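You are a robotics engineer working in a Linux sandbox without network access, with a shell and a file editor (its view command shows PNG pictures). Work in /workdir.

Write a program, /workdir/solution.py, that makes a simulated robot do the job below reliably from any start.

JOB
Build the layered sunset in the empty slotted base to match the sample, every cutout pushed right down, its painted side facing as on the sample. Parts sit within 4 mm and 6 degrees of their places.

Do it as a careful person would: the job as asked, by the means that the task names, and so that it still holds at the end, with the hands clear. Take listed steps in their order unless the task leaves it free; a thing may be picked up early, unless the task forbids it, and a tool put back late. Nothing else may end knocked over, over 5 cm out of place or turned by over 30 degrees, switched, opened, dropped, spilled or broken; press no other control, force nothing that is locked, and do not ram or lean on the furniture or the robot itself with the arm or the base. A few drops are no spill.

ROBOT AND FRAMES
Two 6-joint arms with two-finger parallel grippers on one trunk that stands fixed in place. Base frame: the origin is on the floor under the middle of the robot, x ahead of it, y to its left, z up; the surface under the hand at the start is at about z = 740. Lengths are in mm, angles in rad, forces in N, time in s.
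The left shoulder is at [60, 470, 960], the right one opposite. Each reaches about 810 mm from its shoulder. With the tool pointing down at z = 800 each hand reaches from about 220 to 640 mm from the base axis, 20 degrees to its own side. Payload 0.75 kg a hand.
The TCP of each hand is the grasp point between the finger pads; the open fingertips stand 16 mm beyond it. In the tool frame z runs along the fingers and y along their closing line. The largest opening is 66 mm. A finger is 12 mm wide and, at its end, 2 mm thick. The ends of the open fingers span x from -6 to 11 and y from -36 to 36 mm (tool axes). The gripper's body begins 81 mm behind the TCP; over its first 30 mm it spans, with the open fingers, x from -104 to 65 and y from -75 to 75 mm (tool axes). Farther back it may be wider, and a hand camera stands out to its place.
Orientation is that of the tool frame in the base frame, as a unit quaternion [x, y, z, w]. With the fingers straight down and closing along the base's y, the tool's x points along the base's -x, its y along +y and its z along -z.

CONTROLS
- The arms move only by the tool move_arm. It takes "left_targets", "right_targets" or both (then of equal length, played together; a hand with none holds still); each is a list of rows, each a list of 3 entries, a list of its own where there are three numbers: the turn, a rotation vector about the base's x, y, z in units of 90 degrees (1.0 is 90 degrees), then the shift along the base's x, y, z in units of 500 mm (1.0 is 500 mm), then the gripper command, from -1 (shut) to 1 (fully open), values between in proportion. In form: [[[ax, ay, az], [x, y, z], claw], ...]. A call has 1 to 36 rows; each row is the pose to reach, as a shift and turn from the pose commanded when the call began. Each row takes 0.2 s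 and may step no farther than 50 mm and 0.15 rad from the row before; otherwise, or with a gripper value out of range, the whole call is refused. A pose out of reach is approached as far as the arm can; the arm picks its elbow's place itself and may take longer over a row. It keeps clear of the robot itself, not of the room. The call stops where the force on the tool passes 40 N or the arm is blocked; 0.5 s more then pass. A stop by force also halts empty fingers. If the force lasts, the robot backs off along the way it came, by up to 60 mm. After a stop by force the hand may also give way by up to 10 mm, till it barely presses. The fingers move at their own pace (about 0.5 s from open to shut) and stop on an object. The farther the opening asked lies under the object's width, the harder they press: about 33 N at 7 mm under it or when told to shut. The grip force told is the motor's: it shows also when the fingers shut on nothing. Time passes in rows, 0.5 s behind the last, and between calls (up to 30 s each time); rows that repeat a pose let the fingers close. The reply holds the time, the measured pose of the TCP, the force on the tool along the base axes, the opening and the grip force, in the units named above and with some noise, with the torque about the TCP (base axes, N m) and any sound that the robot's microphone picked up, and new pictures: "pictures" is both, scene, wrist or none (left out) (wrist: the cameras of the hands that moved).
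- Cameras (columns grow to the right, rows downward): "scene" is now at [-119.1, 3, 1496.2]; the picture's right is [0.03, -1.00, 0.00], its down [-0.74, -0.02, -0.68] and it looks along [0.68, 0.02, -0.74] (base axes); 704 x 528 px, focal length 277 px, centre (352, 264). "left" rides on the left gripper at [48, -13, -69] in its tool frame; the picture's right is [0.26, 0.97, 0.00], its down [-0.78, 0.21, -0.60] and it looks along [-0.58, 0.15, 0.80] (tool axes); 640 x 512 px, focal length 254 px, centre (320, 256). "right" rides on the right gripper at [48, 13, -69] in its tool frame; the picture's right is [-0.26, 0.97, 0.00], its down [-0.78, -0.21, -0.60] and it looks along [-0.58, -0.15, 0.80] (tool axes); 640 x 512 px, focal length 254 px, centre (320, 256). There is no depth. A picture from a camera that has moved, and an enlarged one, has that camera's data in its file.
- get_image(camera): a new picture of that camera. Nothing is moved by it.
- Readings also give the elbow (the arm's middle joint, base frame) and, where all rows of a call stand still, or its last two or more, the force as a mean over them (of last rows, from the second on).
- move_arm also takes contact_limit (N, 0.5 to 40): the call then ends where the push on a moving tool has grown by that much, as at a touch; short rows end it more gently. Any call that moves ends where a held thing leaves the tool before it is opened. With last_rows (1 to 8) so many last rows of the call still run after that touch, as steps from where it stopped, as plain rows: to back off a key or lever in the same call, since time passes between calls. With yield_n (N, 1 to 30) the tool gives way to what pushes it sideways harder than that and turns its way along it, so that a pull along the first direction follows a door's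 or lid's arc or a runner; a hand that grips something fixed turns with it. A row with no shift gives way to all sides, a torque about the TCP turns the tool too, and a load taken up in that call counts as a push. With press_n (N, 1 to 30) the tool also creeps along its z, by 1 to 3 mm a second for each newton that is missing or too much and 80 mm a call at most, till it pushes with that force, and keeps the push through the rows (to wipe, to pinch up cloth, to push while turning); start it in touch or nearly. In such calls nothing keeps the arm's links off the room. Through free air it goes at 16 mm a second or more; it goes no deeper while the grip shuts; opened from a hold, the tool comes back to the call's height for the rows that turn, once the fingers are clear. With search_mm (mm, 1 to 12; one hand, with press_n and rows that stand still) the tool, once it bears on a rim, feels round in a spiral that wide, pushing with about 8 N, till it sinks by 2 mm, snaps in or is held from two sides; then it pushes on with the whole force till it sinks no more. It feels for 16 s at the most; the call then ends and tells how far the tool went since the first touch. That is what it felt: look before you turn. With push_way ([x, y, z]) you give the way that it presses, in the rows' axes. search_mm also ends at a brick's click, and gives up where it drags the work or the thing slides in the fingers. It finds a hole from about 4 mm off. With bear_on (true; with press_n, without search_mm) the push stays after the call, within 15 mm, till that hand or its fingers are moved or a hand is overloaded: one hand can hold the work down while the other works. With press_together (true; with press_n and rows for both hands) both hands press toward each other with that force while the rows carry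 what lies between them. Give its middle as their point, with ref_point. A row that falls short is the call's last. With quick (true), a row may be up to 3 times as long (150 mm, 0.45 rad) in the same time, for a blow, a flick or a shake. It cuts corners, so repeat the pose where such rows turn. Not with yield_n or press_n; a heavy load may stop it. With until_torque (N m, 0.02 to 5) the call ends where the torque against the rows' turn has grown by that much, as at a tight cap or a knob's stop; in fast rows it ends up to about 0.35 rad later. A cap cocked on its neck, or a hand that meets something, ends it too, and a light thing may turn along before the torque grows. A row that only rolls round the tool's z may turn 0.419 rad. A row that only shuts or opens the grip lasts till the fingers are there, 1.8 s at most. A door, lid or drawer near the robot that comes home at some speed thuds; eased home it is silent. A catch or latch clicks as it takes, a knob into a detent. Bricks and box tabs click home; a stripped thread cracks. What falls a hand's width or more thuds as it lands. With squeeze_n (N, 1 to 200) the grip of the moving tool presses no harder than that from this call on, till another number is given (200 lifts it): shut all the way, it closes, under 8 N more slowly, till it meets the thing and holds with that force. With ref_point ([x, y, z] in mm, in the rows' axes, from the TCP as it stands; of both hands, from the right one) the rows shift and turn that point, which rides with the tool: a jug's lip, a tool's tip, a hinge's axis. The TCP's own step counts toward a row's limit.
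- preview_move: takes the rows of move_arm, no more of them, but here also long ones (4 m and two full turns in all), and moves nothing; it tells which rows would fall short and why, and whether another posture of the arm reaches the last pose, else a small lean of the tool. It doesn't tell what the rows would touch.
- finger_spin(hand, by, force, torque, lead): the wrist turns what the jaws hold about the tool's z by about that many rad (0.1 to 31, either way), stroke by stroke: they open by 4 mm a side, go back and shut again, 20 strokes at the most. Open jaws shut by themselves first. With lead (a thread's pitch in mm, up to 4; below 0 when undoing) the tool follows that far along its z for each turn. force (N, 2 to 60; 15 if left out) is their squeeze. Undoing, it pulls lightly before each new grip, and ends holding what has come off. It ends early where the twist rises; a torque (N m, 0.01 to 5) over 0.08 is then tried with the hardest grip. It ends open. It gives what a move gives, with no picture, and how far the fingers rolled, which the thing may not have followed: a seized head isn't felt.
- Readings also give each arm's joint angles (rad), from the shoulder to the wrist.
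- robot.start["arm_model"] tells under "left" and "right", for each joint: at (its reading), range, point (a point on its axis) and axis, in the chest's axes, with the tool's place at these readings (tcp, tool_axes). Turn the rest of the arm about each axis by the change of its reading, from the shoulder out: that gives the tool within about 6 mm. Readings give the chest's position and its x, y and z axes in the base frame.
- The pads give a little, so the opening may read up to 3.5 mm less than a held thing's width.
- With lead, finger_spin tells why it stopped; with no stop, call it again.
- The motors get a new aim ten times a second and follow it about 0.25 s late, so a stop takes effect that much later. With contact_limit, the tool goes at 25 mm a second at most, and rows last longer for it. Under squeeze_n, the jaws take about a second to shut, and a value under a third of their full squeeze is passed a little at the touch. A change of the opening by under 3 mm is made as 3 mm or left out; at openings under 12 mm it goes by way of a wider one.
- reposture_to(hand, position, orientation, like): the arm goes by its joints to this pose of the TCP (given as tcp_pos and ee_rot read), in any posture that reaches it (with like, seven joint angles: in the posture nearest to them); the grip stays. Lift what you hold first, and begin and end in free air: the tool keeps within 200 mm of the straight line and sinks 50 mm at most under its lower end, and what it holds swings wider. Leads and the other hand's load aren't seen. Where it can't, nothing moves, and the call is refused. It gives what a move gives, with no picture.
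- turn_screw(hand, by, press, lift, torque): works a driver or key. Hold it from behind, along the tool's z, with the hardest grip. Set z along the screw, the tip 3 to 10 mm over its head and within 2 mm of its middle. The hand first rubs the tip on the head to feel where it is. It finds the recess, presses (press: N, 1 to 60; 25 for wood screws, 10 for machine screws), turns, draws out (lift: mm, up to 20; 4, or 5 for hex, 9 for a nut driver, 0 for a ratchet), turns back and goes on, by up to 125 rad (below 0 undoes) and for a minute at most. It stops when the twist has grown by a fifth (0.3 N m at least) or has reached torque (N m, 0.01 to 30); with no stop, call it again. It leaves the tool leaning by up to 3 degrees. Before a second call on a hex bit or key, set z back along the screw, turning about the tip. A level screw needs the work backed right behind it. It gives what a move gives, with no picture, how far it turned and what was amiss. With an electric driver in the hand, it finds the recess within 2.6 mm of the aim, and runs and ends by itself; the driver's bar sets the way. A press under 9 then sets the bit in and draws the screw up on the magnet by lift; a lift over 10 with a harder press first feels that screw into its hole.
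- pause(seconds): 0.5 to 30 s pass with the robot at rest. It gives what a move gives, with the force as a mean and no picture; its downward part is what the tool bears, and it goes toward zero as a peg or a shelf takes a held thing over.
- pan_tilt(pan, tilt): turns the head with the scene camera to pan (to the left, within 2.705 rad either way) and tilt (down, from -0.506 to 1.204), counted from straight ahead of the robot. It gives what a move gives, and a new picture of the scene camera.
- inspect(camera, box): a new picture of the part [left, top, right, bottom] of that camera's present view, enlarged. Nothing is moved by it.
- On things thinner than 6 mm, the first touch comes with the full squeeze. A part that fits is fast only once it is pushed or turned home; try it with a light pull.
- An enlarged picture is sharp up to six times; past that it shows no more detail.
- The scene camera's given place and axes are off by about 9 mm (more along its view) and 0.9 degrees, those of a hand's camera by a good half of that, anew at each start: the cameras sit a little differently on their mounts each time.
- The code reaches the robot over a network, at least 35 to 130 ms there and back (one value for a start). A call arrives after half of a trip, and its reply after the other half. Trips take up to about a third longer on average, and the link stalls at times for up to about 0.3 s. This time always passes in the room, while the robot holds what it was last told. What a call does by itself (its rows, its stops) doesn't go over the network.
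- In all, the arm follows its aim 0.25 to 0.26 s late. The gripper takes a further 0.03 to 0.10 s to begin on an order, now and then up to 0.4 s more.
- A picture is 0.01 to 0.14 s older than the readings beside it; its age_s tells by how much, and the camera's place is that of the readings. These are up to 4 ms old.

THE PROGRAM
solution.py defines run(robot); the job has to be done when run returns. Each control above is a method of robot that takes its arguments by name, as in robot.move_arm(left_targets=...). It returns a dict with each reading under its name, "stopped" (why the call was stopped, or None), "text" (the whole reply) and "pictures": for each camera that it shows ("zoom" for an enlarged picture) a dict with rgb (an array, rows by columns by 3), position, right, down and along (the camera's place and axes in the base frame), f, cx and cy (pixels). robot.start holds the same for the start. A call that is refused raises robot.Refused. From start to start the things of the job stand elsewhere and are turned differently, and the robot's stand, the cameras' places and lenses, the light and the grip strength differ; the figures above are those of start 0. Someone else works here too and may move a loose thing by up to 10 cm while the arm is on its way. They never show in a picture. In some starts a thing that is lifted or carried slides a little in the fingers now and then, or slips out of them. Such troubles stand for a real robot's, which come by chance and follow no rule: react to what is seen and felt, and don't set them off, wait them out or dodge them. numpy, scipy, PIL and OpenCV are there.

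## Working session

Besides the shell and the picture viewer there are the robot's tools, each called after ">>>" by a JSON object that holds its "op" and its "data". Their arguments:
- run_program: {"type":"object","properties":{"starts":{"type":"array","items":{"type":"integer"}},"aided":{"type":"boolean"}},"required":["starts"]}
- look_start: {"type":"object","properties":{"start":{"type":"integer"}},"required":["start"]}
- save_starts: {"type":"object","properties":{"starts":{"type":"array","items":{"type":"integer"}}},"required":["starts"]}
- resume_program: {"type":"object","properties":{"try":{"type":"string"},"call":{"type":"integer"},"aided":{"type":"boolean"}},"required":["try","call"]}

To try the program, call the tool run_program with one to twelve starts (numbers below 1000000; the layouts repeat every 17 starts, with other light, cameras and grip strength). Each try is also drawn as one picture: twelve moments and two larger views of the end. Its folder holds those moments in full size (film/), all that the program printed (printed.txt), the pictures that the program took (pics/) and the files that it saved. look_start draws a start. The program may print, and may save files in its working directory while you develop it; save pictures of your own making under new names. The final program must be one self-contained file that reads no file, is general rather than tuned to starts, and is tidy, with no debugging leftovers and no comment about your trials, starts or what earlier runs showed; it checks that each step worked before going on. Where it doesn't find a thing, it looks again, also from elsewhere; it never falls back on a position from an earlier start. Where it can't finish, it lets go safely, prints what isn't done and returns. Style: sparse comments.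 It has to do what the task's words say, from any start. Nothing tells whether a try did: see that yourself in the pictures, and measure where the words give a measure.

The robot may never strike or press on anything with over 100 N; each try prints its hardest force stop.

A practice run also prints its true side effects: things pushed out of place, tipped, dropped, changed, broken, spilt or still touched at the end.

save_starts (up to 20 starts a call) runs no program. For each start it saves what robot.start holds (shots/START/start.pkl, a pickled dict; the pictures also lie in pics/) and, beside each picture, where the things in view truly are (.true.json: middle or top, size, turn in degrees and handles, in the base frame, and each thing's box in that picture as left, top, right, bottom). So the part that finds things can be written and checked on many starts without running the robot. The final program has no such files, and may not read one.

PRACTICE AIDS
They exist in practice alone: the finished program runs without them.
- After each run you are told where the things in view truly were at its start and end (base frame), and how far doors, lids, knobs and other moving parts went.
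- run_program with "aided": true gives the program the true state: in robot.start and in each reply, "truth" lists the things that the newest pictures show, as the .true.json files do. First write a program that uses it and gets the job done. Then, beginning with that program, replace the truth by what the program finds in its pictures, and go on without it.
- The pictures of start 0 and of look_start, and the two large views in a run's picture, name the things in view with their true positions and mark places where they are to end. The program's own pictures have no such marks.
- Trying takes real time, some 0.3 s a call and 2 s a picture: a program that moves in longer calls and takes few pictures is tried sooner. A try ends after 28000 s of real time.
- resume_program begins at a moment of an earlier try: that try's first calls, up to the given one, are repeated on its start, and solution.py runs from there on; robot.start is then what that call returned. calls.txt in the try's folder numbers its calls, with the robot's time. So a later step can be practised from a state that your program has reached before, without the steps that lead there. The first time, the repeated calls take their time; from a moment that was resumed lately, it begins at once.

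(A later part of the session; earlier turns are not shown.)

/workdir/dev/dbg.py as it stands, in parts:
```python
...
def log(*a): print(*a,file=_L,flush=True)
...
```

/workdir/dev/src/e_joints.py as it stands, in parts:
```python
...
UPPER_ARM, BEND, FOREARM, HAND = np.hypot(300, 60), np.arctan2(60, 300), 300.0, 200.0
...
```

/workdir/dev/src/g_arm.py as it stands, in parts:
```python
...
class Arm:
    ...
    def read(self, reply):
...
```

View /workdir/pics/t.png

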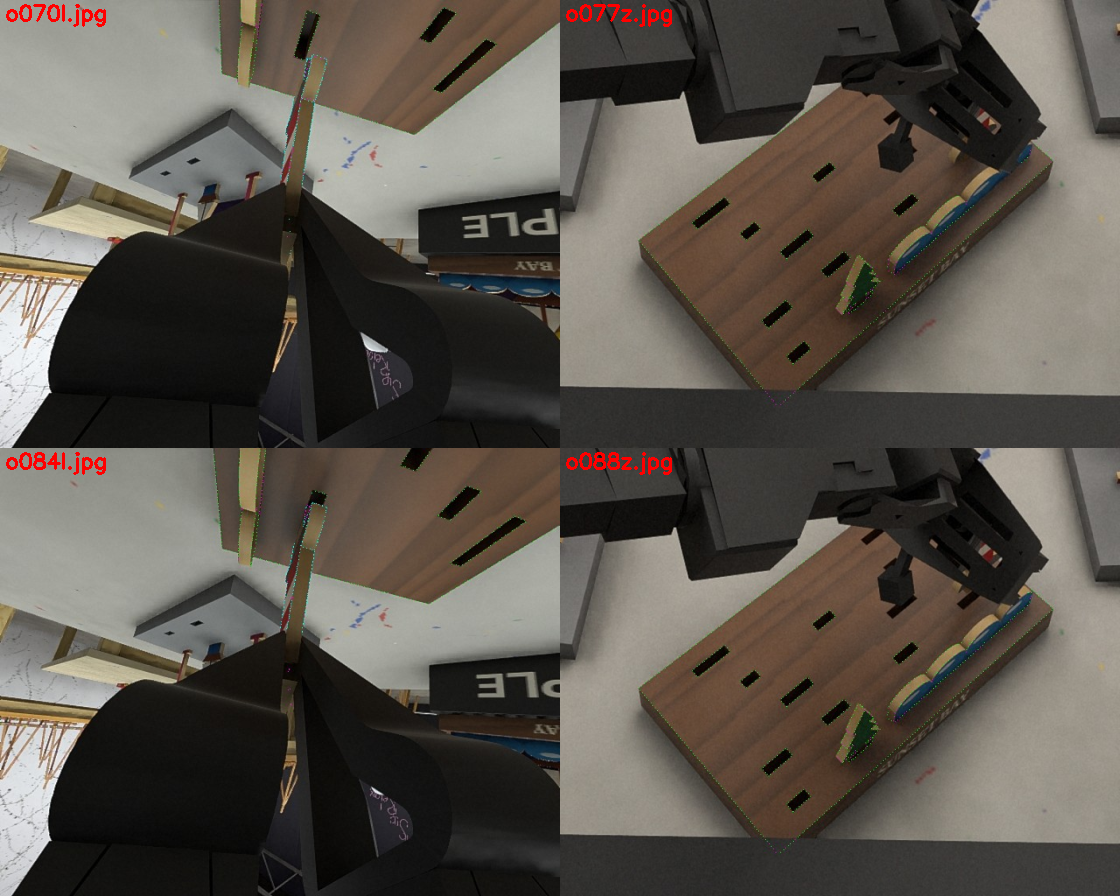

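```bash
cd /workdir/dev; cat > m41.py <<'E'
import glob,re,sys
import numpy as np
tot=0;multi=0
for f in sorted(glob.glob('/workdir/runs/0[23]*/log.txt')):
    if int(f.split('/')[3][:3])<int(sys.argv[1]): continue
    t=open(f).read()
    for blk in re.split(r'\n(?= INSERT)',t)[1:]:
        blk=re.split(r'\n(?=FETCH|TROUBLE|SURVEY|PICK|HAND|    PROUD)',blk)[0]
        tot+=1
        sc=[(float(a),float(b),c) for a,b,c in re.findall(r'scores ([\d.]+) ([\d.]+) (\[.*\])',blk)]
        bet=[s for s in sc if s[1]>s[0]+0.06]
        att=len(re.findall(r'TAB.*\n(?:.*\n)?    HOVER',blk))
        if att>1: multi+=1
        if (bet or att>1) and '038_start2' not in f:
            side=re.findall(r'SIDE (\w+) .*piece ([\d.]+) n(\d+) (\[.*\])',blk)
            print(f.split('/')[3],blk.split('\n')[0][8:],'att',att,[(a,b,re.sub(r'\s+',' ',c)) for a,b,c in bet[:1]],[(s[0][0],s[1],re.sub(r'\s+',' ',s[3])) for s in side[:1]])
print(tot,multi)
E
python3 m41.py 28 | cut -c1-210
```

```text
028_start10 wave D 453 att 1 [(0.55, 0.66, '[-0.5 -0.2 -2. -0.2 3.2 -0.4]')] []
028_start10 short pine D 500 att 3 [] []
028_start10 lighthouse D 510 att 3 [(0.51, 0.64, '[-3.2 -0.6 2.5 -0.5 3.3 0.2]')] []
028_start11 wave D 533 att 1 [(0.61, 0.71, '[ 0.2 -0.1 -2.3 0. 2.5 -0.1]')] []
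028_start11 tall pine D 546 att 3 [] []
028_start11 cloud D 473 att 1 [(0.61, 0.69, '[-0.7 -0.1 0.4 -0.1 0.2 -0.2]')] []
028_start11 hill D 524 att 1 [(0.77, 0.84, '[-0.5 -0.2 1.9 -0.4 1.7 0.1]')] []
028_start11 short pine D 521 att 2 [(0.21, 0.49, '[-2.3 -0.2 -6. -0.2 2.6 0. ]')] []
028_start11 sailboat D 514 att 2 [(0.46, 0.54, '[ 0.1 -0.1 -1.3 -0.2 -1.3 0.2]')] []
028_start11 mountain D 502 att 1 [(0.51, 0.68, '[ 1.7 -0.1 2.9 0.2 -1.8 -0.2]')] []
028_start11 cloud D 415 att 1 [(0.55, 0.63, '[-0.3 0.1 1.2 -0. 0. 0.1]')] []
028_start12 short pine D 477 att 1 [(0.25, 0.41, '[-0.3 -0.1 -2.7 -0.1 -0. -0. ]')] []
028_start12 hill D 520 att 1 [(0.6, 0.68, '[-1.3 -0.1 -0.6 0.1 1.6 -0.4]')] []
028_start12 mountain D 537 att 4 [(0.39, 0.63, '[ 3.6 0.4 -1.9 0.2 -4. -0.5]')] []
028_start12 wave D 553 att 1 [(0.55, 0.67, '[ 0.7 0.2 -4.1 -0.1 -4.3 -0.1]')] []
028_start12 wave D 546 att 1 [(0.42, 0.58, '[ 0.7 -0.1 -4.1 0.3 -3.5 0.2]')] []
028_start12 wave D 528 att 1 [(0.46, 0.56, '[ 0.5 -0.2 -3. 0. -2.7 0.1]')] []
028_start13 wave D 423 att 2 [(0.54, 0.64, '[-0. -0. 1.4 0.2 -0.5 0. ]')] []
028_start13 lighthouse D 378 att 2 [] []
028_start13 hill D 455 att 1 [(0.63, 0.73, '[-0.3 -0.2 1.6 0. 0.2 0. ]')] []
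028_start13 cloud D 573 att 1 [(0.32, 0.53, '[ 1.8 -0.3 -6.5 -0. -0.7 -0.2]')] []
028_start13 mountain D 513 att 1 [(0.69, 0.76, '[-0.8 0. 1.2 0.2 -0.3 0.1]')] []
028_start14 wave D 553 att 1 [(0.55, 0.66, '[ 0.1 0. -1.2 -0.1 -1.8 -0. ]')] []
028_start14 mountain D 518 att 1 [(0.17, 0.3, '[ 0.5 1.8 -4.2 2.1 -2.6 -0. ]')] []
028_start14 tall pine D 518 att 1 [(0.4, 0.47, '[-1.3 -0.1 -0.1 -0.1 0.9 -0.1]')] []
028_start14 sun D 491 att 1 [(0.58, 0.66, '[-1.1 0.1 1.1 0.2 1.2 0.1]')] []
028_start15 wave D 508 att 1 [(0.66, 0.74, '[ 0.3 -0.1 0.7 0.2 -0.4 -0.1]')] []
028_start15 hill D 377 att 1 [(0.57, 0.67, '[-1.2 0. 0.1 0. 2.5 0.2]')] []
028_start15 sun D 377 att 1 [(0.43, 0.62, '[ 0.3 0.1 -4.6 0. -0.3 -0. ]')] []
028_start15 cloud D 518 att 1 [(0.47, 0.54, '[ 0.3 -0.1 0.7 0. 0.3 -0.2]')] []
028_start15 sailboat D 501 att 2 [(0.41, 0.55, '[ 0.8 -0. -1.7 -0.1 -0.5 0. ]')] []
028_start16 wave D 485 att 4 [(0.61, 0.7, '[ 0. -0.1 1.3 0.1 -0.3 -0. ]')] []
028_start16 hill D 487 att 1 [(0.72, 0.8, '[-0.2 -0.1 1.5 0.2 -0.5 0.1]')] []
028_start16 mountain D 485 att 1 [(0.53, 0.63, '[ 0.1 -0.2 0.8 -0.1 0.1 -0. ]')] []
028_start16 cloud D 544 att 1 [(0.6, 0.67, '[ 1.7 0.3 0.7 0.3 -1.2 -0.2]')] []
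028_start16 cloud D 478 att 1 [(0.34, 0.41, '[ 0.5 -0.1 0.9 0. -0.2 0. ]')] []
028_start16 sky D 577 att 1 [(0.62, 0.69, '[-0.6 -0. 1.4 0.1 0.1 0. ]')] []
028_start16 tall pine D 460 att 2 [(0.44, 0.53, '[ 0.1 -0.5 -0.5 -0.7 -0.1 -0. ]')] []
028_start9 tall pine D 544 att 1 [(0.31, 0.58, '[ 0.3 -0.6 -6.5 -0.6 -0.4 -0. ]')] []
028_start9 cloud D 468 att 9 [(0.17, 0.29, '[-0.4 1.9 -6.8 1.5 -2.2 0.5]')] []
028_start9 hill D 527 att 2 [(0.48, 0.72, '[ 2.3 0. -1.8 0. -4.4 0.3]')] []
028_start9 short pine D 541 att 1 [(0.38, 0.57, '[-0.3 -0.2 -2.1 -0.2 0.6 -0.1]')] []
028_start9 mountain D 504 att 1 [(0.46, 0.7, '[-1.3 -0.2 -2.4 0.2 2.5 -0.2]')] []
028_start9 sun D 504 att 1 [(0.56, 0.63, '[ 0.9 -0. 0.5 -0.1 -0.9 0. ]')] []
029_start10 short pine D 516 att 2 [(0.38, 0.52, '[-0.6 -0.2 -0.6 -0.2 -0.2 -0.1]')] []
029_start10 lighthouse D 529 att 5 [(0.47, 0.6, '[-1.4 -0.4 3. -0.5 2.3 0.2]')] []
029_start10 hill D 472 att 2 [(0.16, 0.48, '[ 3.6 -0.1 7.3 -1.1 -3.4 0.2]')] []
029_start10 cloud D 482 att 1 [(0.54, 0.61, '[ 0.5 -0.1 1. 0.1 0.1 -0.1]')] []
029_start10 mountain D 485 att 3 [(0.53, 0.68, '[ 1.4 -0.1 1.4 0.2 -1.6 -0.4]')] []
029_start10 sun D 501 att 1 [(0.62, 0.69, '[-0.6 0.2 0.8 0.2 0.5 -0. ]')] []
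029_start10 cloud D 502 att 1 [(0.32, 0.64, '[ 1.3 0.5 -6.4 0.4 -0.9 0.1]')] []
029_start12 cloud D 535 att 1 [(0.51, 0.6, '[ 1.8 0.3 1. 0. -0.6 0.1]')] []
029_start12 mountain D 536 att 4 [(0.52, 0.62, '[ 2. 0.2 1.3 0.2 -0.4 -0.3]')] []
029_start12 lighthouse D 454 att 1 [(0.41, 0.5, '[ 0.3 0.3 2.6 0.4 -0.4 0.1]')] []
029_start2 lighthouse D 517 att 1 [(0.51, 0.59, '[ 0.4 0.1 0.5 0. -0.1 0. ]')] []
029_start2 mountain D 495 att 1 [(0.68, 0.78, '[ 0.8 -0.1 1.2 0.2 -0.6 -0.2]')] []
029_start2 cloud D 489 att 2 [(0.57, 0.67, '[-3.1 -0.3 1. -0.1 1.8 0. ]')] []
029_start3 wave D 541 att 2 [(0.58, 0.67, '[ 0. -0.1 2.3 0.9 -0.1 -0.3]')] []
029_start3 tall pine D 522 att 2 [] []
029_start3 cloud D 542 att 1 [(0.6, 0.66, '[-0.9 -0.1 1. -0.1 1. 0.2]')] []
029_start3 mountain D 508 att 1 [(0.55, 0.62, '[ 1. -0.1 1.3 0.5 -0.5 -0.2]')] []
029_start3 cloud D 511 att 1 [(0.54, 0.61, '[ 0.3 -0.1 0.9 -0. -0.1 -0.2]')] []
029_start5 hill D 551 att 1 [(0.55, 0.65, '[ 0.5 0.2 1.3 -0.2 -1.3 0.3]')] []
029_start5 cloud D 507 att 1 [(0.49, 0.64, '[-2. 0.5 -3.8 0.4 1.1 -0.4]')] []
029_start5 wave D 523 att 1 [(0.61, 0.73, '[ 0.6 -0.1 0.7 0.1 -0. -0. ]')] []
029_start5 mountain D 496 att 2 [(0.55, 0.68, '[ 1.4 0. 0.9 0.2 -0.5 -0.1]')] []
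029_start5 sun D 496 att 1 [(0.36, 0.65, '[ 0.9 0. -4.3 0. -0.4 0.2]')] []
029_start5 sky D 583 att 1 [(0.67, 0.77, '[ 5.6 -0.2 -2.5 0.1 -2.9 0.4]')] []
029_start6 lighthouse D 547 att 2 [(0.53, 0.61, '[-2.9 -0.5 0.8 -0.5 3.3 0.1]')] []
029_start6 wave D 570 att 9 [(0.54, 0.63, '[-1.7 0.3 1.8 -0.1 0.3 0.1]')] []
029_start6 short pine D 515 att 2 [(0.31, 0.38, '[-0.1 0.1 -1.9 0. -0. -0.1]')] []
029_start6 hill D 497 att 1 [(0.44, 0.58, '[-0.3 -0.2 2.7 0. 0.5 0.2]')] []
029_start6 mountain D 587 att 1 [(0.28, 0.77, '[-0.1 3.8 0.1 4.7 0.1 0.3]')] []
029_start6 mountain D 386 att 1 [(0.23, 0.31, '[13. 0.2 18.2 0.1 -8.8 0.1]')] []
029_start6 mountain D 454 att 2 [(0.19, 0.46, '[ 1.5 1.6 26.5 0.2 -11.5 1.1]')] []
031_start100 wave D 477 att 2 [(0.63, 0.72, '[ 0.2 -0.1 0.8 0.2 -0.5 -0.1]')] []
031_start100 hill D 376 att 1 [(0.53, 0.64, '[-0.3 -0.1 2. 0.1 0.6 0. ]')] []
031_start100 mountain D 516 att 1 [(0.46, 0.66, '[ 2.5 0.1 -1.4 0.1 -2.8 -0.2]')] []
031_start100 cloud D 486 att 1 [(0.32, 0.43, '[ 0.2 0. -3.7 -0.1 -0.5 0.1]')] []
031_start100 sky D 488 att 12 [(0.35, 0.5, '[-11.9 3.9 7.5 1.9 4.7 1.1]')] []
031_start100 sky D 492 att 12 [(0.64, 0.71, '[-0.5 0. -2.5 -0. -0. 0.1]')] []
031_start100 sky D 462 att 12 [(0.53, 0.69, '[-0.5 0.1 -1.4 0. 0.1 -0. ]')] []
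031_start100 sky D 462 att 12 [] []
031_start100 sky D 495 att 12 [(0.61, 0.67, '[-2.3 0. 1.6 -0. 1. 0. ]')] []
031_start100 sky D 496 att 12 [(0.64, 0.72, '[-8.8 0. -0.1 -0. 3.3 0. ]')] []
031_start100 sky D 463 att 12 [(0.62, 0.68, '[-1.1 0. 1.6 -0. 0.3 0. ]')] []
031_start100 sky D 464 att 12 [(0.24, 0.46, '[ 9.4 -0.5 -3. -0.5 -3.5 0.5]')] []
031_start100 sky D 491 att 12 [(0.65, 0.77, '[ 0.8 -0. -0.1 -0. -0.4 -0. ]')] []
031_start100 sky D 486 att 12 [] []
031_start100 sky D 464 att 12 [(0.55, 0.76, '[-1. -1.5 -1.7 -0.6 0.2 -0.3]')] []
031_start100 sky D 464 att 12 [(0.63, 0.71, '[-2.5 0. 1.4 -0. 1. 0. ]')] []
031_start100 sky D 479 att 12 [] []
031_start100 sky D 475 att 12 [(0.68, 0.75, '[-4.1 0. 1. 0. 1.7 0. ]')] []
031_start101 wave D 471 att 1 [(0.3, 0.47, '[ 2.4 -0.2 0.1 0.4 -3.4 -0.4]')] []
031_start101 hill D 499 att 2 [(0.56, 0.66, '[-0.3 -0.1 1.7 0.3 0.6 0.1]')] []
031_start101 cloud D 474 att 1 [(0.23, 0.55, '[ 1. 0.3 -8.6 0.5 -0.3 -0.2]')] []
031_start101 mountain D 503 att 1 [(0.6, 0.7, '[ 0.2 -0.1 1. 0.1 -0. -0.2]')] []
031_start101 cloud D 554 att 1 [(0.28, 0.52, '[ 0.2 0.2 -5.7 0.2 -0.1 0. ]')] []
031_start102 short pine D 497 att 1 [(0.4, 0.47, '[ 0.4 -0. 0.3 -0. 0.2 -0.1]')] []
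031_start102 lighthouse D 551 att 1 [(0.57, 0.64, '[-1.9 -0.4 1.9 -0.4 2.2 0.3]')] []
031_start102 hill D 498 att 1 [(0.73, 0.8, '[-0.1 -0. 1.3 0.2 -0.1 0.2]')] []
031_start102 cloud D 540 att 2 [] []
031_start102 mountain D 516 att 1 [(0.64, 0.72, '[ 0.8 -0. 1.1 0.2 -0.6 -0.2]')] []
031_start102 sun D 545 att 1 [(0.61, 0.68, '[-0.5 -0. 0.9 0. 0.6 0. ]')] []
031_start102 sky D 486 att 2 [] []
031_start102 tall pine D 475 att 1 [(0.44, 0.54, '[-1.5 -0.2 0.8 -0.1 1.4 0.2]')] []
031_start103 hill D 464 att 1 [(0.69, 0.76, '[-0.1 0.1 1. -0.2 -0.9 0.1]')] []
031_start103 mountain D 512 att 8 [(0.65, 0.72, '[ 1.1 0.2 -0.7 0.1 -1. -0.2]')] []
031_start103 sun D 569 att 1 [(0.59, 0.67, '[-0.9 0.1 0.8 0.2 0.6 0.1]')] []
031_start103 cloud D 534 att 1 [(0.55, 0.62, '[-1.2 0.2 0.7 0.1 0.5 0.1]')] []
031_start103 wave D 515 att 1 [(0.62, 0.69, '[ 0.2 -0. 1. 0. 0.5 -0.1]')] []
031_start103 lighthouse D 534 att 1 [(0.56, 0.63, '[ 1. 0.1 0.5 0.2 -1.2 0.1]')] []
031_start103 cloud D 502 att 2 [] []
031_start103 sky D 520 att 3 [] []
031_start104 wave D 487 att 2 [(0.57, 0.72, '[ 0.4 -0.2 0.6 -0.4 -0.5 -0.1]')] []
031_start104 lighthouse D 526 att 1 [(0.51, 0.6, '[-2.3 -0.4 2.6 -0.4 2.5 0.2]')] []
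031_start105 wave D 537 att 1 [(0.49, 0.56, '[ 1. -0.1 0.7 0.1 -1.8 -0.4]')] []
031_start105 mountain D 507 att 3 [(0.56, 0.65, '[ 1.9 -0.2 2.5 0.6 -1. -0.4]')] []
031_start105 tall pine D 522 att 2 [(0.31, 0.58, '[ 0.7 0. -7.8 0.1 -0.3 0.1]')] []
031_start105 cloud D 515 att 1 [(0.53, 0.61, '[ 0.5 -0. 1.3 0.1 0.6 -0.2]')] []
031_start105 sailboat D 511 att 2 [(0.5, 0.6, '[-0.3 -0. 0.8 0.1 0.3 0. ]')] []
031_start106 short pine D 486 att 1 [(0.38, 0.46, '[-0.2 0.1 0.4 0.1 0.2 0. ]')] []
031_start106 mountain D 543 att 1 [(0.48, 0.58, '[ 1.1 0.4 1.4 0.3 -0. -0.5]')] []
031_start106 sun D 523 att 1 [(0.61, 0.69, '[-0.7 0.1 0.5 0.2 0.7 0.1]')] []
031_start106 wave D 575 att 2 [] []
031_start107 cloud D 522 att 1 [(0.58, 0.64, '[-0. -0.1 0.6 0.1 0.9 -0.1]')] []
031_start107 mountain D 514 att 1 [(0.61, 0.67, '[ 0.9 0.2 1.1 0.4 -0.4 -0.3]')] []
031_start107 sailboat D 528 att 1 [(0.53, 0.6, '[-1. 0.5 -3.1 0.4 1.2 0.3]')] []
031_start108 hill D 511 att 1 [(0.35, 0.5, '[-1.3 0.2 -4.3 0.4 2.1 -0.1]')] []
031_start108 sailboat D 545 att 1 [(0.21, 0.41, '[-0.5 -0.2 -5.2 -0.1 0.5 0. ]')] []
031_start108 cloud D 561 att 1 [(0.26, 0.43, '[-0.8 -0.1 -3.4 -0.1 -0.1 -0.2]')] []
031_start108 sky D 494 att 1 [(0.45, 0.69, '[ 1. 0.2 -5.1 -0.1 -0.3 -0.2]')] []
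031_start108 tall pine D 513 att 1 [(0.5, 0.58, '[ 0.1 -0.1 0.6 -0.2 0. -0.1]')] []
031_start109 tall pine D 400 att 1 [(0.51, 0.58, '[-0.2 0. 1.3 0.2 -0.4 0.2]')] []
031_start110 cloud D 472 att 1 [(0.57, 0.64, '[-0.1 -0. 0.8 0.1 -0.1 0. ]')] []
031_start110 hill D 507 att 1 [(0.77, 0.84, '[ 0.3 0.1 0.6 -0. -0.2 0. ]')] []
031_start110 short pine D 527 att 2 [(0.35, 0.46, '[ 0.7 0. -2.1 0.1 0.1 -0.1]')] []
031_start110 lighthouse D 481 att 1 [(0.58, 0.64, '[-0. 0.1 0.3 0.1 -0.4 0.1]')] []
031_start110 mountain D 500 att 2 [(0.41, 0.66, '[-0.4 0.1 -1.8 0. -0.2 0.3]')] []
031_start110 sun D 510 att 1 [(0.55, 0.69, '[ 2.5 -0.3 1.2 -0.3 -1.8 0.1]')] []
031_start110 tall pine D 565 att 2 [(0.38, 0.47, '[ 1.2 0.2 1.2 0.3 -0.5 0.2]')] []
031_start110 sky D 507 att 1 [(0.51, 0.84, '[-0.1 -0.1 -4.6 0.2 -0.3 -0.2]')] []
031_start111 cloud D 473 att 1 [(0.58, 0.65, '[ 0.4 0.1 0.7 0.1 -0.4 0. ]')] []
031_start111 mountain D 502 att 1 [(0.51, 0.75, '[-1.7 -0.1 -1.7 0. 2.1 -0.2]')] []
031_start111 wave D 508 att 1 [(0.49, 0.68, '[ 0.9 -0.1 0.6 0.1 -1.2 -0. ]')] []
031_start111 sailboat D 502 att 1 [(0.42, 0.62, '[-0.5 -0. -2.5 0.1 0.3 0.1]')] []
031_start111 cloud D 487 att 1 [(0.57, 0.69, '[ 0.3 -0. -1.4 0.1 -0.3 0.1]')] []
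031_start111 sky D 488 att 1 [(0.35, 0.86, '[ -1.1 -0.8 -12.4 -0.4 0.4 -0. ]')] []
032_start100 wave D 483 att 1 [(0.56, 0.7, '[ 0.5 0. -0.3 0.1 -2.6 -0.2]')] [('N', '1.00', '[ 0.2 -0. -1. -0.1 -2.1 -0.1]')]
032_start100 short pine D 398 att 7 [(0.41, 0.62, '[-3.3 -0.4 2.7 -0.5 3.2 0. ]')] [('N', '0.00', '[ 0. 0. 0. 0. -0. -0.]')]
032_start100 lighthouse D 490 att 3 [(0.5, 0.57, '[ 0.2 0.1 -1.8 0.1 -0.4 0. ]')] [('N', '0.87', '[-0.2 -0. -1.5 -0.2 -0.3 0.1]')]
032_start100 hill D 370 att 2 [(0.55, 0.65, '[-0.3 -0.1 1.9 -0. 0.5 0. ]')] [('N', '0.99', '[ 0.2 -0. 0.4 -0.1 1. 0.2]')]
032_start100 mountain D 507 att 1 [(0.61, 0.72, '[ 0. -0.2 0.8 -0.1 0.3 -0. ]')] [('N', '0.96', '[ 0. -0. -0.6 -0.1 -0.1 0. ]')]
032_start100 sun D 514 att 1 [(0.41, 0.55, '[ 0.5 -0. -3.6 -0.1 -0.5 -0. ]')] [('N', '0.99', '[-1. -0. -4.1 -0.1 -0.9 -0.3]')]
032_start100 sailboat D 495 att 1 [(0.43, 0.54, '[ 0.8 0.2 -4.8 0.1 0. 0.2]')] [('N', '0.88', '[ 0.2 -0. -5. -0.2 -0.2 -0.1]')]
032_start100 cloud D 421 att 2 [(0.38, 0.53, '[-3.5 -1.2 1.1 -0.7 2. -0. ]')] [('N', '0.95', '[-0.5 -0. -0.2 -0.1 0.2 -0.1]')]
032_start100 sky D 481 att 12 [(0.62, 0.72, '[ 3. 0. -8. 0. -0.9 0. ]')] [('N', '0.96', '[ -0. -0.9 -11.2 -1.8 0. -0.7]')]
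032_start104 wave D 454 att 1 [(0.59, 0.65, '[-0.2 0.1 0.4 0.1 0.4 -0.1]')] [('N', '0.98', '[ 0.4 -0. -0.5 -0.5 -0.2 -0. ]')]
032_start110 cloud D 437 att 1 [(0.57, 0.63, '[-0.6 -0.2 2.2 -0. -0. 0.1]')] [('N', '0.93', '[ 0.4 0. -1.2 -0. -0.4 -0. ]')]
032_start110 lighthouse D 445 att 1 [(0.5, 0.59, '[0.1 0.1 0.4 0.1 0. 0.1]')] [('N', '0.86', '[ 0.3 -0. 1. 0.1 0.2 0. ]')]
032_start110 mountain D 506 att 1 [(0.74, 0.85, '[ 0.4 0.3 1. 0.1 -0.4 -0. ]')] [('N', '0.89', '[ 0. -0.2 -0.4 0.1 -0.2 0.1]')]
032_start110 sun D 498 att 1 [(0.59, 0.68, '[-1.6 0.2 0.9 0. 0.6 -0.2]')] [('N', '0.99', '[-0.6 0. -0.6 0.2 -0.2 -0. ]')]
033_start100 wave D 483 att 1 [(0.63, 0.71, '[ 0.2 -0. 0.8 0.2 -0.7 -0.1]')] [('N', '0.99', '[-0.3 -0. -0.8 0.1 0.1 0. ]')]
033_start100 short pine D 399 att 2 [(0.44, 0.62, '[-4.3 -0.3 2.4 -0.2 5.4 0. ]')] [('N', '0.00', '[0. 0. 0. 0. 0. 0.]')]
033_start100 lighthouse D 489 att 1 [(0.47, 0.58, '[-0.4 0. -3. 0.1 0.2 -0. ]')] [('N', '0.80', '[-0.2 -0. -2.4 -0.3 0.5 0. ]')]
033_start100 hill D 369 att 1 [(0.56, 0.66, '[-0.4 -0.1 1.4 -0. 1.4 0. ]')] [('N', '0.97', '[ 0.4 -0. 0.5 -0.2 0.9 0.1]')]
033_start100 mountain D 507 att 2 [(0.48, 0.72, '[ 0.1 0. -1.8 -0.1 0.4 0.1]')] [('N', '0.95', '[ 0. 0.1 -0.3 -0.1 0. 0.1]')]
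033_start100 sun D 515 att 1 [(0.51, 0.6, '[-0.2 0. 1.5 0.1 0.8 0. ]')] [('N', '1.00', '[-1.3 -0. -0.9 0.2 0.3 -0.3]')]
033_start100 sky D 478 att 1 [(0.39, 0.72, '[-5.6 5.8 -0.3 2.2 1.8 0.7]')] [('N', '0.98', '[ 0. -0.2 -0.3 0.1 -0. -0. ]')]
033_start104 short pine D 499 att 1 [(0.38, 0.48, '[ 0.5 -0. 0.7 -0. -0.6 0. ]')] [('r', '0.00', '[ 0. 0. 0. -0. 0. -0.]')]
033_start104 hill D 483 att 1 [(0.74, 0.83, '[-0.6 -0.1 1.1 0. 0.4 0.2]')] [('r', '0.00', '[ 0. 0. 0. -0. 0. 0.]')]
033_start104 mountain D 496 att 1 [(0.61, 0.73, '[ 0.9 -0.1 1.9 0.2 -0.2 -0.1]')] [('N', '0.96', '[-0.1 -0. 0.2 -0. 0.2 0.1]')]
033_start104 sun D 519 att 1 [(0.65, 0.73, '[-0.9 0. 0.3 0. 0.7 0. ]')] [('N', '0.95', '[-0.4 -0. -0.6 0. -0. -0.4]')]
033_start104 cloud D 483 att 2 [(0.42, 0.61, '[-0.9 -0.1 2.1 0. 1.2 0.1]')] [('r', '0.00', '[ 0. 0. 0. -0. -0. -0.]')]
033_start104 tall pine D 476 att 1 [(0.47, 0.54, '[ 0.7 -0. 0.8 0. -0.6 -0. ]')] [('N', '0.98', '[-0.2 -0. -1.1 -0. -0.5 0. ]')]
033_start106 short pine D 486 att 2 [] [('r', '0.00', '[ 0. 0. 0. -0. 0. -0.]')]
033_start106 mountain D 544 att 1 [(0.49, 0.58, '[ 1.2 0.4 1.4 0.3 -0.1 -0.5]')] [('l', '0.80', '[ 0.1 0. -0.9 0.3 0.2 0.1]')]
033_start108 cloud D 515 att 1 [(0.38, 0.6, '[ 4.3 0.7 -5.3 0.5 -2.5 0.2]')] [('r', '0.87', '[ 1.5 0. -6.5 0.5 -1.3 0.1]')]
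033_start108 short pine D 536 att 1 [(0.31, 0.48, '[ 0.2 -0.2 -6. -0.3 0.3 0. ]')] [('r', '0.00', '[ 0. 0. 0. -0. 0. 0.]')]
033_start108 lighthouse D 559 att 1 [(0.55, 0.63, '[ 1.6 0.5 -3. 0.4 -0.8 -0.4]')] [('r', '0.82', '[ 0.4 0. -3.1 0.4 -0.1 0. ]')]
033_start108 hill D 516 att 5 [(0.36, 0.64, '[-2.1 -0.2 1.7 0.6 2.5 0.3]')] [('r', '0.00', '[ 0. 0. 0. 0. -0. -0.]')]
033_start108 sun D 464 att 2 [(0.42, 0.66, '[-0.7 -0.1 -2.1 -0. -0.3 0.1]')] [('r', '0.98', '[-0.2 -0. 0.4 -0. -0.6 -0. ]')]
033_start108 wave D 520 att 1 [(0.45, 0.52, '[-0.9 0.1 1.2 0.1 -0.2 0. ]')] [('l', '0.95', '[ 0.4 0. -0.3 -0.2 -0.1 0.1]')]
033_start108 sky D 489 att 1 [(0.61, 0.7, '[-1.4 -0. 1.7 0. 0.6 0.2]')] [('r', '0.93', '[ 0.3 0. -0.2 0.2 0.1 0.1]')]
033_start108 tall pine D 517 att 2 [(0.44, 0.58, '[-0.3 0.1 -1.8 -0. 0.4 -0. ]')] [('r', '0.00', '[ 0. 0. 0. -0. 0. -0.]')]
034_start0 hill D 474 att 1 [(0.75, 0.83, '[-0.2 -0.1 1.2 0.1 0.5 0.1]')] [('r', '0.00', '[0. 0. 0. 0. 0. 0.]')]
034_start2 hill D 461 att 1 [(0.7, 0.77, '[-0.7 -0.2 0.5 -0.1 1. 0.1]')] [('r', '0.00', '[0. 0. 0. 0. 0. 0.]')]
034_start2 sailboat D 481 att 2 [] [('N', '0.97', '[-0.1 0. 0.7 -0. -0.3 -0.1]')]
035_start10 wave D 434 att 1 [(0.64, 0.73, '[-0.4 0.1 0.9 0.1 0.3 -0.3]')] [('N', '0.94', '[-0. -0. 0.3 -0.4 -0. -0. ]')]
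035_start10 lighthouse D 527 att 1 [(0.55, 0.62, '[-1.4 -0.3 2.2 -0.2 1.2 0.4]')] [('r', '0.00', '[ 0. 0. 0. 0. 0. -0.]')]
035_start10 hill D 473 att 1 [(0.5, 0.8, '[-1.7 -0. 0.1 0.3 2.4 0.3]')] [('N', '0.98', '[-1.4 0. 0.4 0.1 3.1 0. ]')]
035_start10 cloud D 481 att 1 [(0.52, 0.59, '[ 0.1 -0. 1. 0.1 0.3 -0.1]')] [('N', '0.97', '[ 0.4 -0. 0.2 0. 0.1 -0.1]')]
035_start10 mountain D 498 att 1 [(0.66, 0.82, '[ 0.4 -0.2 2.2 0.2 -0.3 -0.2]')] [('N', '0.96', '[-0.2 -0.1 -0.9 0.2 0. -0.1]')]
035_start11 tall pine D 545 att 1 [(0.51, 0.58, '[-0.9 -0. 0.4 0. 1. -0. ]')] [('N', '0.93', '[-0.4 0. -0.2 -0.3 1.3 -0.2]')]
035_start11 cloud D 479 att 2 [(0.21, 0.7, '[ 0.5 -0.1 -16.6 -0.2 -0.5 0.1]')] [('N', '1.00', '[ -1.1 0.3 -16.4 0.7 -0.7 0. ]')]
035_start3 short pine D 519 att 2 [(0.37, 0.53, '[ 0.5 -0.1 -2.4 -0. 0.4 -0.1]')] [('r', '0.00', '[ 0. 0. 0. -0. 0. 0.]')]
035_start4 cloud D 510 att 2 [(0.59, 0.65, '[ 0.9 -0.2 0.6 -0. -0.1 -0.1]')] [('l', '0.00', '[ 0. 0. 0. 0. -0. 0.]')]
035_start5 hill D 545 att 1 [(0.56, 0.64, '[ 0.6 0.1 1.1 -0.2 -0.7 0.3]')] [('r', '0.94', '[ 1. -0. 0.4 -0. 0.2 0. ]')]
035_start5 cloud D 517 att 1 [(0.6, 0.67, '[-1.8 0.2 1. 0.2 1.6 -0.1]')] [('l', '0.00', '[ 0. 0. 0. -0. -0. 0.]')]
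035_start5 wave D 546 att 1 [(0.51, 0.65, '[ 0.5 0.1 -1.5 0.1 -3. -0.3]')] [('l', '0.00', '[ 0. 0. 0. 0. -0. -0.]')]
035_start5 mountain D 505 att 1 [(0.55, 0.7, '[ 1.6 -0. 1.3 0.2 -0.2 -0.1]')] [('l', '0.95', '[ 0.4 0. -1.9 0.2 0.6 0. ]')]
035_start6 wave D 526 att 2 [(0.54, 0.62, '[ 1.2 0. 0.1 0.1 -1. 0.1]')] [('l', '0.89', '[ 0.6 0. -0.5 0. -0.1 0.2]')]
035_start6 sailboat D 538 att 1 [(0.42, 0.5, '[-1.8 0.1 0.2 0.1 2.4 -0.1]')] [('l', '0.69', '[ 0.3 0. -0.2 0. 2.5 0. ]')]
035_start6 sky D 484 att 2 [(0.54, 0.64, '[-3.4 -0. 1.1 0.1 1.4 0.1]')] [('r', '0.99', '[ 0.2 0. -0.4 -0.1 0.7 0.1]')]
035_start7 wave D 483 att 1 [(0.64, 0.8, '[-0.6 -0.1 1. 0.2 -0.2 -0. ]')] [('N', '0.99', '[-0.8 -0. -0.2 0.1 -0. -0. ]')]
035_start8 cloud D 421 att 1 [(0.54, 0.65, '[ 0.6 0. -1.7 -0.1 -0.6 -0.1]')] [('N', '0.92', '[ 0.3 0. -3. 0.2 -0.6 -0. ]')]
035_start8 short pine D 504 att 1 [(0.4, 0.49, '[-0.1 -0. 0.2 0. -0.9 -0. ]')] [('N', '0.95', '[-0.1 0. 0.3 0.1 0.2 0. ]')]
036_start11 wave D 529 att 1 [(0.52, 0.6, '[-0.3 -0.1 -1.2 -0.1 2.5 -0.2]')] [('N', '0.96', '[ 0.3 0. -1.8 -0.2 2.9 0. ]')]
036_start11 tall pine D 550 att 1 [(0.47, 0.59, '[-2.2 -0.2 1.1 -0.3 2.7 0. ]')] [('N', '0.90', '[-0.7 0. 0.3 -0.3 2.5 -0.1]')]
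036_start11 cloud D 484 att 1 [(0.63, 0.7, '[ 0.7 0.1 1. 0. -0.3 0.1]')] [('N', '0.98', '[ 0.1 0. 0. 0. -0.2 0. ]')]
036_start11 hill D 530 att 2 [(0.62, 0.74, '[ 1.3 0.1 -0.3 0.1 -1.8 0.2]')] [('N', '1.00', '[-0.1 0. -0.3 0.1 -3.4 -0.1]')]
036_start11 short pine D 566 att 1 [(0.41, 0.51, '[-0.9 -0.2 -2.4 -0.2 1.1 -0.1]')] [('N', '0.91', '[-0.9 0. -2.5 -0. 0.3 -0. ]')]
036_start11 lighthouse D 498 att 1 [(0.43, 0.56, '[ 1. 0.5 -5. 0.5 -0.9 -0.1]')] [('N', '0.85', '[ 0.4 0. -5. 0.2 -0.8 -0.1]')]
036_start11 mountain D 492 att 1 [(0.48, 0.71, '[ 1. -0.2 4. 0.6 -0.9 -0.5]')] [('N', '0.94', '[-1.1 -0.1 0.1 0.5 0. -0.3]')]
036_start11 sun D 532 att 1 [(0.45, 0.66, '[-6.8 -0.2 -2.7 0.1 4.7 -0.3]')] [('N', '0.96', '[-0.7 0. -1.6 0.2 4.4 -0. ]')]
036_start11 cloud D 406 att 2 [(0.42, 0.64, '[-3.3 2.1 -0.9 1.2 2.2 0.3]')] [('N', '0.89', '[-0.1 0.1 -4.7 0.5 2.4 -0. ]')]
036_start8 cloud D 328 att 0 [(0.43, 0.64, '[ 0.8 -0. -5.8 -0.1 -0.6 0.2]')] [('N', '0.96', '[-0.5 0. -6.7 -0.1 -1. 0. ]')]
036_start8 hill D 508 att 1 [(0.66, 0.76, '[ 0.8 0.1 1. -0.1 0.6 0.2]')] [('N', '0.94', '[ 0.6 -0. -0.4 -0. -0.2 0. ]')]
036_start8 short pine D 504 att 1 [(0.4, 0.55, '[-0.5 -0.3 -3.5 -0.2 0.6 -0.2]')] [('N', '0.97', '[-0.7 0. -4. 0. 0.2 0. ]')]
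036_start8 lighthouse D 323 att 1 [(0.66, 0.77, '[-2.1 -0.3 0.7 -0.4 3.3 0.2]')] [('N', '0.94', '[-0.2 -0. -0.4 -0. -0.8 0.2]')]
036_start8 mountain D 498 att 1 [(0.72, 0.81, '[-0.1 0.1 0.6 0.1 -0.2 -0.1]')] [('N', '0.89', '[ 0.3 -0.1 -0.2 0.4 -0.2 0.3]')]
036_start8 sun D 507 att 1 [(0.64, 0.71, '[-0.8 0.1 1. -0. 0.2 -0. ]')] [('N', '0.97', '[-0.5 0. -0.9 -0.2 0.1 -0. ]')]
036_start8 wave D 531 att 1 [(0.56, 0.63, '[ 0.4 0. 1.2 -0.1 -1.4 0.1]')] [('N', '0.88', '[-0.5 0. -1.8 -0. -0.1 0.3]')]
036_start8 cloud D 426 att 1 [(0.58, 0.65, '[ 0.5 0.1 -0.7 0. 0.1 0. ]')] [('N', '0.93', '[-0.5 0. -1.1 0. -0.8 0.1]')]
036_start8 tall pine D 552 att 1 [(0.52, 0.59, '[-1.1 -0.1 0.5 -0.1 1.3 0.1]')] [('N', '0.92', '[ 0. 0. 0.4 -0.1 1.6 -0. ]')]
037_start3 hill D 521 att 1 [(0.49, 0.67, '[-1.7 0. 0.6 0.1 0.9 -0.2]')] [('r', '0.98', '[-0.8 0. 1.2 0.3 0.3 -0.2]')]
037_start3 mountain D 510 att 1 [(0.56, 0.63, '[ 1.3 -0.1 1.7 0.6 -0.5 -0.2]')] [('l', '0.00', '[-0. 0. 0. 0. -0. 0.]')]
037_start3 cloud D 514 att 1 [(0.56, 0.63, '[ 0.5 -0.1 1.3 0.1 0.3 -0.2]')] [('l', '0.00', '[ 0. -0. 0. -0. -0. 0.]')]
037_start3 sailboat D 521 att 1 [(0.49, 0.58, '[-1.2 0.1 0.9 0.2 2.1 0.2]')] [('l', '0.00', '[-0. 0. 0. 0. 0. -0.]')]
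037_start3 sun D 495 att 1 [(0.6, 0.67, '[ 0.2 -0.1 1. 0.1 0.3 -0.1]')] [('l', '0.00', '[ 0. 0. 0. -0. -0. -0.]')]
037_start3 sky D 494 att 1 [(0.57, 0.66, '[ 2.4 -0. 1.7 0.1 -1. -0.2]')] [('l', '0.98', '[-1.2 -0. -1.7 0. -0. 0.2]')]
037_start3 lighthouse D 484 att 1 [(0.52, 0.61, '[-0.4 0. 1.2 0.1 0.2 0. ]')] [('r', '0.00', '[ 0. 0. 0. 0. -0. 0.]')]
037_start5 cloud D 558 att 1 [(0.57, 0.65, '[-0.3 0. 1.5 -0.1 1. 0.1]')] [('r', '0.92', '[-0.1 -0. 0.4 -0. 0.7 -0. ]')]
037_start5 mountain D 524 att 1 [(0.5, 0.68, '[ 1.1 -0.1 2.1 0.2 -0. -0.1]')] [('l', '0.97', '[ 0.3 0. -0.1 0.4 0.2 0.1]')]
037_start5 cloud D 487 att 1 [(0.28, 0.61, '[ 1.2 -0. -10. 0.1 -0.5 -0.1]')] [('l', '0.00', '[ 0. 0. 0. 0. 0. -0.]')]
037_start5 wave D 536 att 1 [(0.63, 0.71, '[-0. -0.1 0.7 0. 0.3 0. ]')] [('l', '0.00', '[ 0. -0. -0. 0. -0. -0.]')]
037_start5 sun D 513 att 1 [(0.45, 0.6, '[ 0.5 -0.1 -2.6 -0.1 -0.1 0. ]')] [('l', '0.00', '[ 0. 0. -0. 0. 0. 0.]')]
037_start5 sky D 503 att 1 [(0.57, 0.68, '[ 1.7 -0.1 1.9 0.1 -0.5 -0.1]')] [('l', '0.88', '[-1.3 0. -1.9 -0. 0.2 -0.1]')]
037_start5 lighthouse D 490 att 2 [(0.3, 0.48, '[-0.7 0.2 4.6 0.2 0.1 -0.1]')] [('r', '0.00', '[ 0. 0. 0. 0. -0. 0.]')]
037_start7 wave D 498 att 1 [(0.67, 0.79, '[ 0.1 -0.1 0.9 0.2 -0.6 -0.1]')] [('N', '0.95', '[ 0.3 -0. 0.5 -0.1 0.3 0.1]')]
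037_start7 lighthouse D 461 att 3 [(0.5, 0.68, '[-1.8 -0.2 0.6 -0. 0.7 0.1]')] [('N', '0.87', '[-1.2 -0. -0.3 0. 0.8 -0.1]')]
037_start7 mountain D 512 att 1 [(0.57, 0.63, '[ 0.1 -0. 0.7 0.1 0.1 -0.1]')] [('l', '0.00', '[ 0. 0. 0. -0. 0. 0.]')]
037_start7 sun D 500 att 1 [(0.54, 0.64, '[-1.9 0.3 0.2 0.3 1.4 0.2]')] [('l', '0.00', '[ 0. 0. 0. -0. 0. -0.]')]
037_start7 cloud D 485 att 1 [(0.54, 0.62, '[-0.9 0.2 0.6 0.2 0.7 0. ]')] [('N', '0.93', '[ 0.2 0. 1. 0. 0.4 -0. ]')]
037_start7 sailboat D 489 att 1 [(0.45, 0.54, '[-1.1 -0.1 0.5 -0.1 1.6 -0. ]')] [('N', '0.00', '[ 0. 0. 0. 0. -0. 0.]')]
038_start0 lighthouse D 550 att 12 [(0.57, 0.67, '[-2.4 -0.5 2.6 -0.4 2.3 0.4]')] [('r', '0.00', '[ 0. -0. 0. -0. -0. 0.]')]
038_start0 lighthouse D 471 att 1 [(0.59, 0.66, '[-0.4 0. 0.3 0.1 0.7 0. ]')] [('l', '0.00', '[ 0. 0. 0. 0. 0. -0.]')]
038_start0 hill D 497 att 1 [(0.64, 0.72, '[-0.2 -0.1 1.6 0.1 -0.4 0.1]')] [('r', '0.00', '[ 0. 0. 0. -0. -0. -0.]')]
038_start0 cloud D 532 att 1 [(0.44, 0.56, '[ 0.3 -0.1 2.3 0.1 -0.1 -0.2]')] [('N', '0.95', '[ 1.3 -0. 1.5 -0. 0.2 -0.1]')]
038_start0 mountain D 511 att 1 [(0.57, 0.74, '[ 0.9 -0.2 1.9 0.4 -1. -0.5]')] [('l', '0.00', '[ 0. 0. 0. 0. 0. -0.]')]
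038_start0 sky D 510 att 1 [(0.4, 0.65, '[ 0.1 0.1 2. 0.3 -0.1 0. ]')] [('r', '0.98', '[ 0.2 0.1 -2.5 0.2 0.3 -0.3]')]
038_start0 tall pine D 497 att 1 [(0.52, 0.59, '[ 1.7 -0. 0.7 -0. -2. -0.2]')] [('r', '0.85', '[-0.1 -0. 0.2 0.1 -2. -0. ]')]
038_start1 wave D 465 att 1 [(0.58, 0.79, '[ 0.6 0.1 -1.4 0.1 -3.6 -0.3]')] [('N', '0.99', '[ 0.1 0. -0.6 0. -3.3 -0.2]')]
038_start1 short pine D 455 att 1 [(0.43, 0.58, '[-3.8 0.4 -1.9 0.2 0.9 0.3]')] [('N', '0.95', '[-3.8 -0. -1.8 -0. 0.3 0.1]')]
038_start1 hill D 388 att 1 [(0.61, 0.69, '[-0.3 -0.2 1.6 -0. 0.6 -0. ]')] [('N', '0.98', '[-0.3 -0. -0.4 -0.3 0. 0. ]')]
038_start1 mountain D 498 att 1 [(0.57, 0.66, '[-0.1 -0.1 0.8 -0. 0.3 -0. ]')] [('N', '0.96', '[-0.4 0. -0.3 -0. 0.1 -0. ]')]
038_start1 sailboat D 490 att 1 [(0.59, 0.65, '[-1.5 -0. 1.4 0.2 2.6 0.1]')] []
038_start1 sun D 495 att 1 [(0.55, 0.65, '[-3.2 0.2 0.8 0.2 2.2 0.1]')] [('N', '0.88', '[-0.3 0. 0. 0.4 2.1 -0.1]')]
038_start1 cloud D 482 att 1 [(0.57, 0.66, '[-0.6 0. 0.7 0. 0.6 -0.2]')] [('N', '0.96', '[ 0.4 0. 0.7 0. 0.6 -0.1]')]
038_start1 tall pine D 367 att 2 [(0.32, 0.5, '[-4.4 -0.9 2.3 -0.6 3.4 0. ]')] [('N', '0.46', '[-0.1 -0. -1.6 -0. 0.3 -0. ]')]
038_start4 cloud D 517 att 1 [(0.59, 0.67, '[-1.3 0.2 0.9 0.3 1.3 -0.1]')] [('l', '0.88', '[-0.7 0. 0.3 0.4 0.8 0.1]')]
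038_start4 mountain D 512 att 1 [(0.49, 0.65, '[ 0.8 0.1 2.4 0.4 0.3 -0.3]')] [('l', '0.88', '[ 0.6 -0. 0.6 0.2 0.4 0.2]')]
038_start6 short pine D 537 att 1 [(0.32, 0.39, '[ 0.4 -0.1 -0.2 -0.1 0.2 -0.1]')] [('r', '0.00', '[ 0. 0. 0. 0. -0. 0.]')]
038_start6 lighthouse D 562 att 1 [(0.56, 0.63, '[ 1.8 0.1 1. 0.1 -1.9 -0.3]')] [('r', '0.98', '[-0.1 0. 0.9 0.3 -0.7 -0. ]')]
038_start6 hill D 554 att 1 [(0.73, 0.84, '[ 0.2 0.1 -1.3 -0.2 0.4 0.1]')] [('l', '0.67', '[-0.1 0. -1.4 0. 0.8 0. ]')]
038_start6 mountain D 505 att 2 [(0.66, 0.75, '[ 1.2 0.1 1.3 -0.1 -1.4 0.1]')] [('r', '0.97', '[ 0.4 -0.1 -0.7 -0.1 -1. 0. ]')]
038_start6 sun D 468 att 1 [(0.47, 0.54, '[-0.9 -0.1 0.2 0.1 0.3 -0.1]')] [('r', '0.95', '[ 0.1 -0. -0.5 -0.4 0.4 0. ]')]
038_start6 cloud D 562 att 1 [(0.6, 0.66, '[ 0.4 -0. 0.8 -0.1 -0.6 -0.1]')] []
038_start9 tall pine D 545 att 1 [(0.58, 0.64, '[ 0.5 0.1 0.3 0.1 -0.4 0.1]')] []
038_start9 cloud D 469 att 1 [(0.31, 0.64, '[-0.3 0.2 -4.9 0.3 0.1 0.3]')] [('N', '0.95', '[-0. 0.1 -5.5 0.4 0. 0.1]')]
038_start9 hill D 513 att 1 [(0.74, 0.85, '[ 0.4 0.1 1.1 -0. 0.1 0.1]')] [('N', '1.00', '[-0.1 0. 0.2 -0.1 -0. -0.1]')]
038_start9 short pine D 449 att 1 [(0.39, 0.48, '[ 1.1 -0.1 -0.4 -0.3 -1.1 -0.1]')] [('l', '0.00', '[ 0. 0. 0. -0. 0. -0.]')]
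038_start9 mountain D 495 att 1 [(0.71, 0.8, '[-0.2 0.2 0.7 0.1 -0.1 -0.2]')] [('l', '0.98', '[ 0.2 0. 0.1 -0.1 -0.1 0.1]')]
038_start9 wave D 498 att 1 [(0.41, 0.52, '[-0.2 -0.1 -2.5 0.1 2.7 -0.1]')] [('l', '0.96', '[ 0. 0. 0.7 -0.2 5. 0.2]')]
038_start9 cloud D 483 att 1 [(0.47, 0.62, '[ 0.1 -0.1 -1.4 0. -0.2 0.2]')] [('l', '0.00', '[ 0. -0. 0. 0. 0. 0.]')]
038_start9 lighthouse D 496 att 1 [(0.64, 0.72, '[ 0.9 0.1 0.6 0. -0.1 0.1]')] [('N', '0.96', '[0.8 0. 0.5 0.1 0.1 0. ]')]
539 83
```

```bash
cd /workdir/runs; grep -A1 "SURPRISE" 03[3-8]*/log.txt | grep -v "^--" | paste - - | sed 's/log.txt//g; s/  */ /g' | awk '{print $1,$3,$5,$6,$7,$8,$9,$10,$11,$12,$13}' | cut -c1-90 | grep -v 038_start2 | head -30; echo; grep -c SURPRISE 038_start2/log.txt; python3 - <<'E'
import glob,re,numpy as np
z=[]
for f in glob.glob('/workdir/runs/03[3-8]*/log.txt'):
    if '038_start2' in f: continue
    t=open(f).read()
    for m in re.finditer(r'HOVER (\[.*\])',t): z.append(min(p[2] for p in eval(m.group(1))))
z=np.array(z);print(len(z),np.percentile(z,[0,1,5,50,95,99,100]),np.sort(z)[-12:])
E
```

```text
033_start100/: 79.56911980327459 #39 l n25 miss [10.8 3. 1.1] [ 11
033_start106/: 26.13761733308819 #136 r n38 miss [-3.3 -0.7 -2. ] [
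034_start0/: 26.020476999570196 #127 r n11 miss [ 0.7 -4.6 -0.9] [-26
034_start1/: 26.766926081800026 #24 r n20 miss [-2.7 3.9 3.2] [ 20
035_start10/: 33.60496330342787 #95 l n22 miss [-0.2 -4.3 3.1] [-23 -13
035_start10/: 30.40433936483327 #152 r n21 miss [-2.5 -2.4 -3.5] [ 4
036_start11/: 30.752425700832973 #194 r n3 miss [ 0.7 -0.5 -0.7] [
036_start11/: 29.19751293831176 #273 r n28 miss [ 0.6 -1.2 1.9] [
036_start11/: 25.18958185551175 #285 l n27 miss [-0.3 -1.1 -1.3] [ 0
036_start8/: 26.655226349607194 #70 l n3 miss [1.4 1.2 0.9] [ 3
036_start8/: 32.53361913307042 #282 l n3 miss [1.5 1.1 0.4] [ 4
036_start8/: 37.024829854242505 #448 r n23 miss [-5. 2.2 -0.2] [ 16
037_start3/: 37.09142400027462 #144 r n10 miss [3.3 0. 3.4] [ -3
037_start5/: 296.7802515643712 #162 r n29 miss [2.7 0.5 2.4] [ 64
037_start5/: 25.22845614441987 #283 r n27 miss [-0.5 -0.2 0.4] [ 0
037_start5/: 43.88885744604425 #356 l n35 miss [ 3.4 -1.6 12.1] [
038_start1/: 33.25227673775953 #37 l n23 miss [-1.2 4.3 2.3] [25 -5
038_start1/: 54.824775407118956 #104 r n3 miss [-1.3 -1. 0.5] [ -2
038_start1/: 26.176307544521148 #106 r n3 miss [-0.8 0.6 0.7] [ 4
038_start1/: 32.322345921842455 #221 r n3 miss [ 1.2 2. -0.2] [
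038_start9/: 25.18519783826374 #118 l n9 miss [ 2.1 -1.8 -0.8] [
038_start9/: 28.270634344392853 #317 r n20 miss [-1.7 -2.7 -0.2] [-20 -9

31
520 [-1.3    0.319  1.595  3.6    5.7    6.3    7.3  ] [6.1 6.2 6.2 6.3 6.3 6.3 6.3 6.4 6.6 6.7 6.7 7.3]
```

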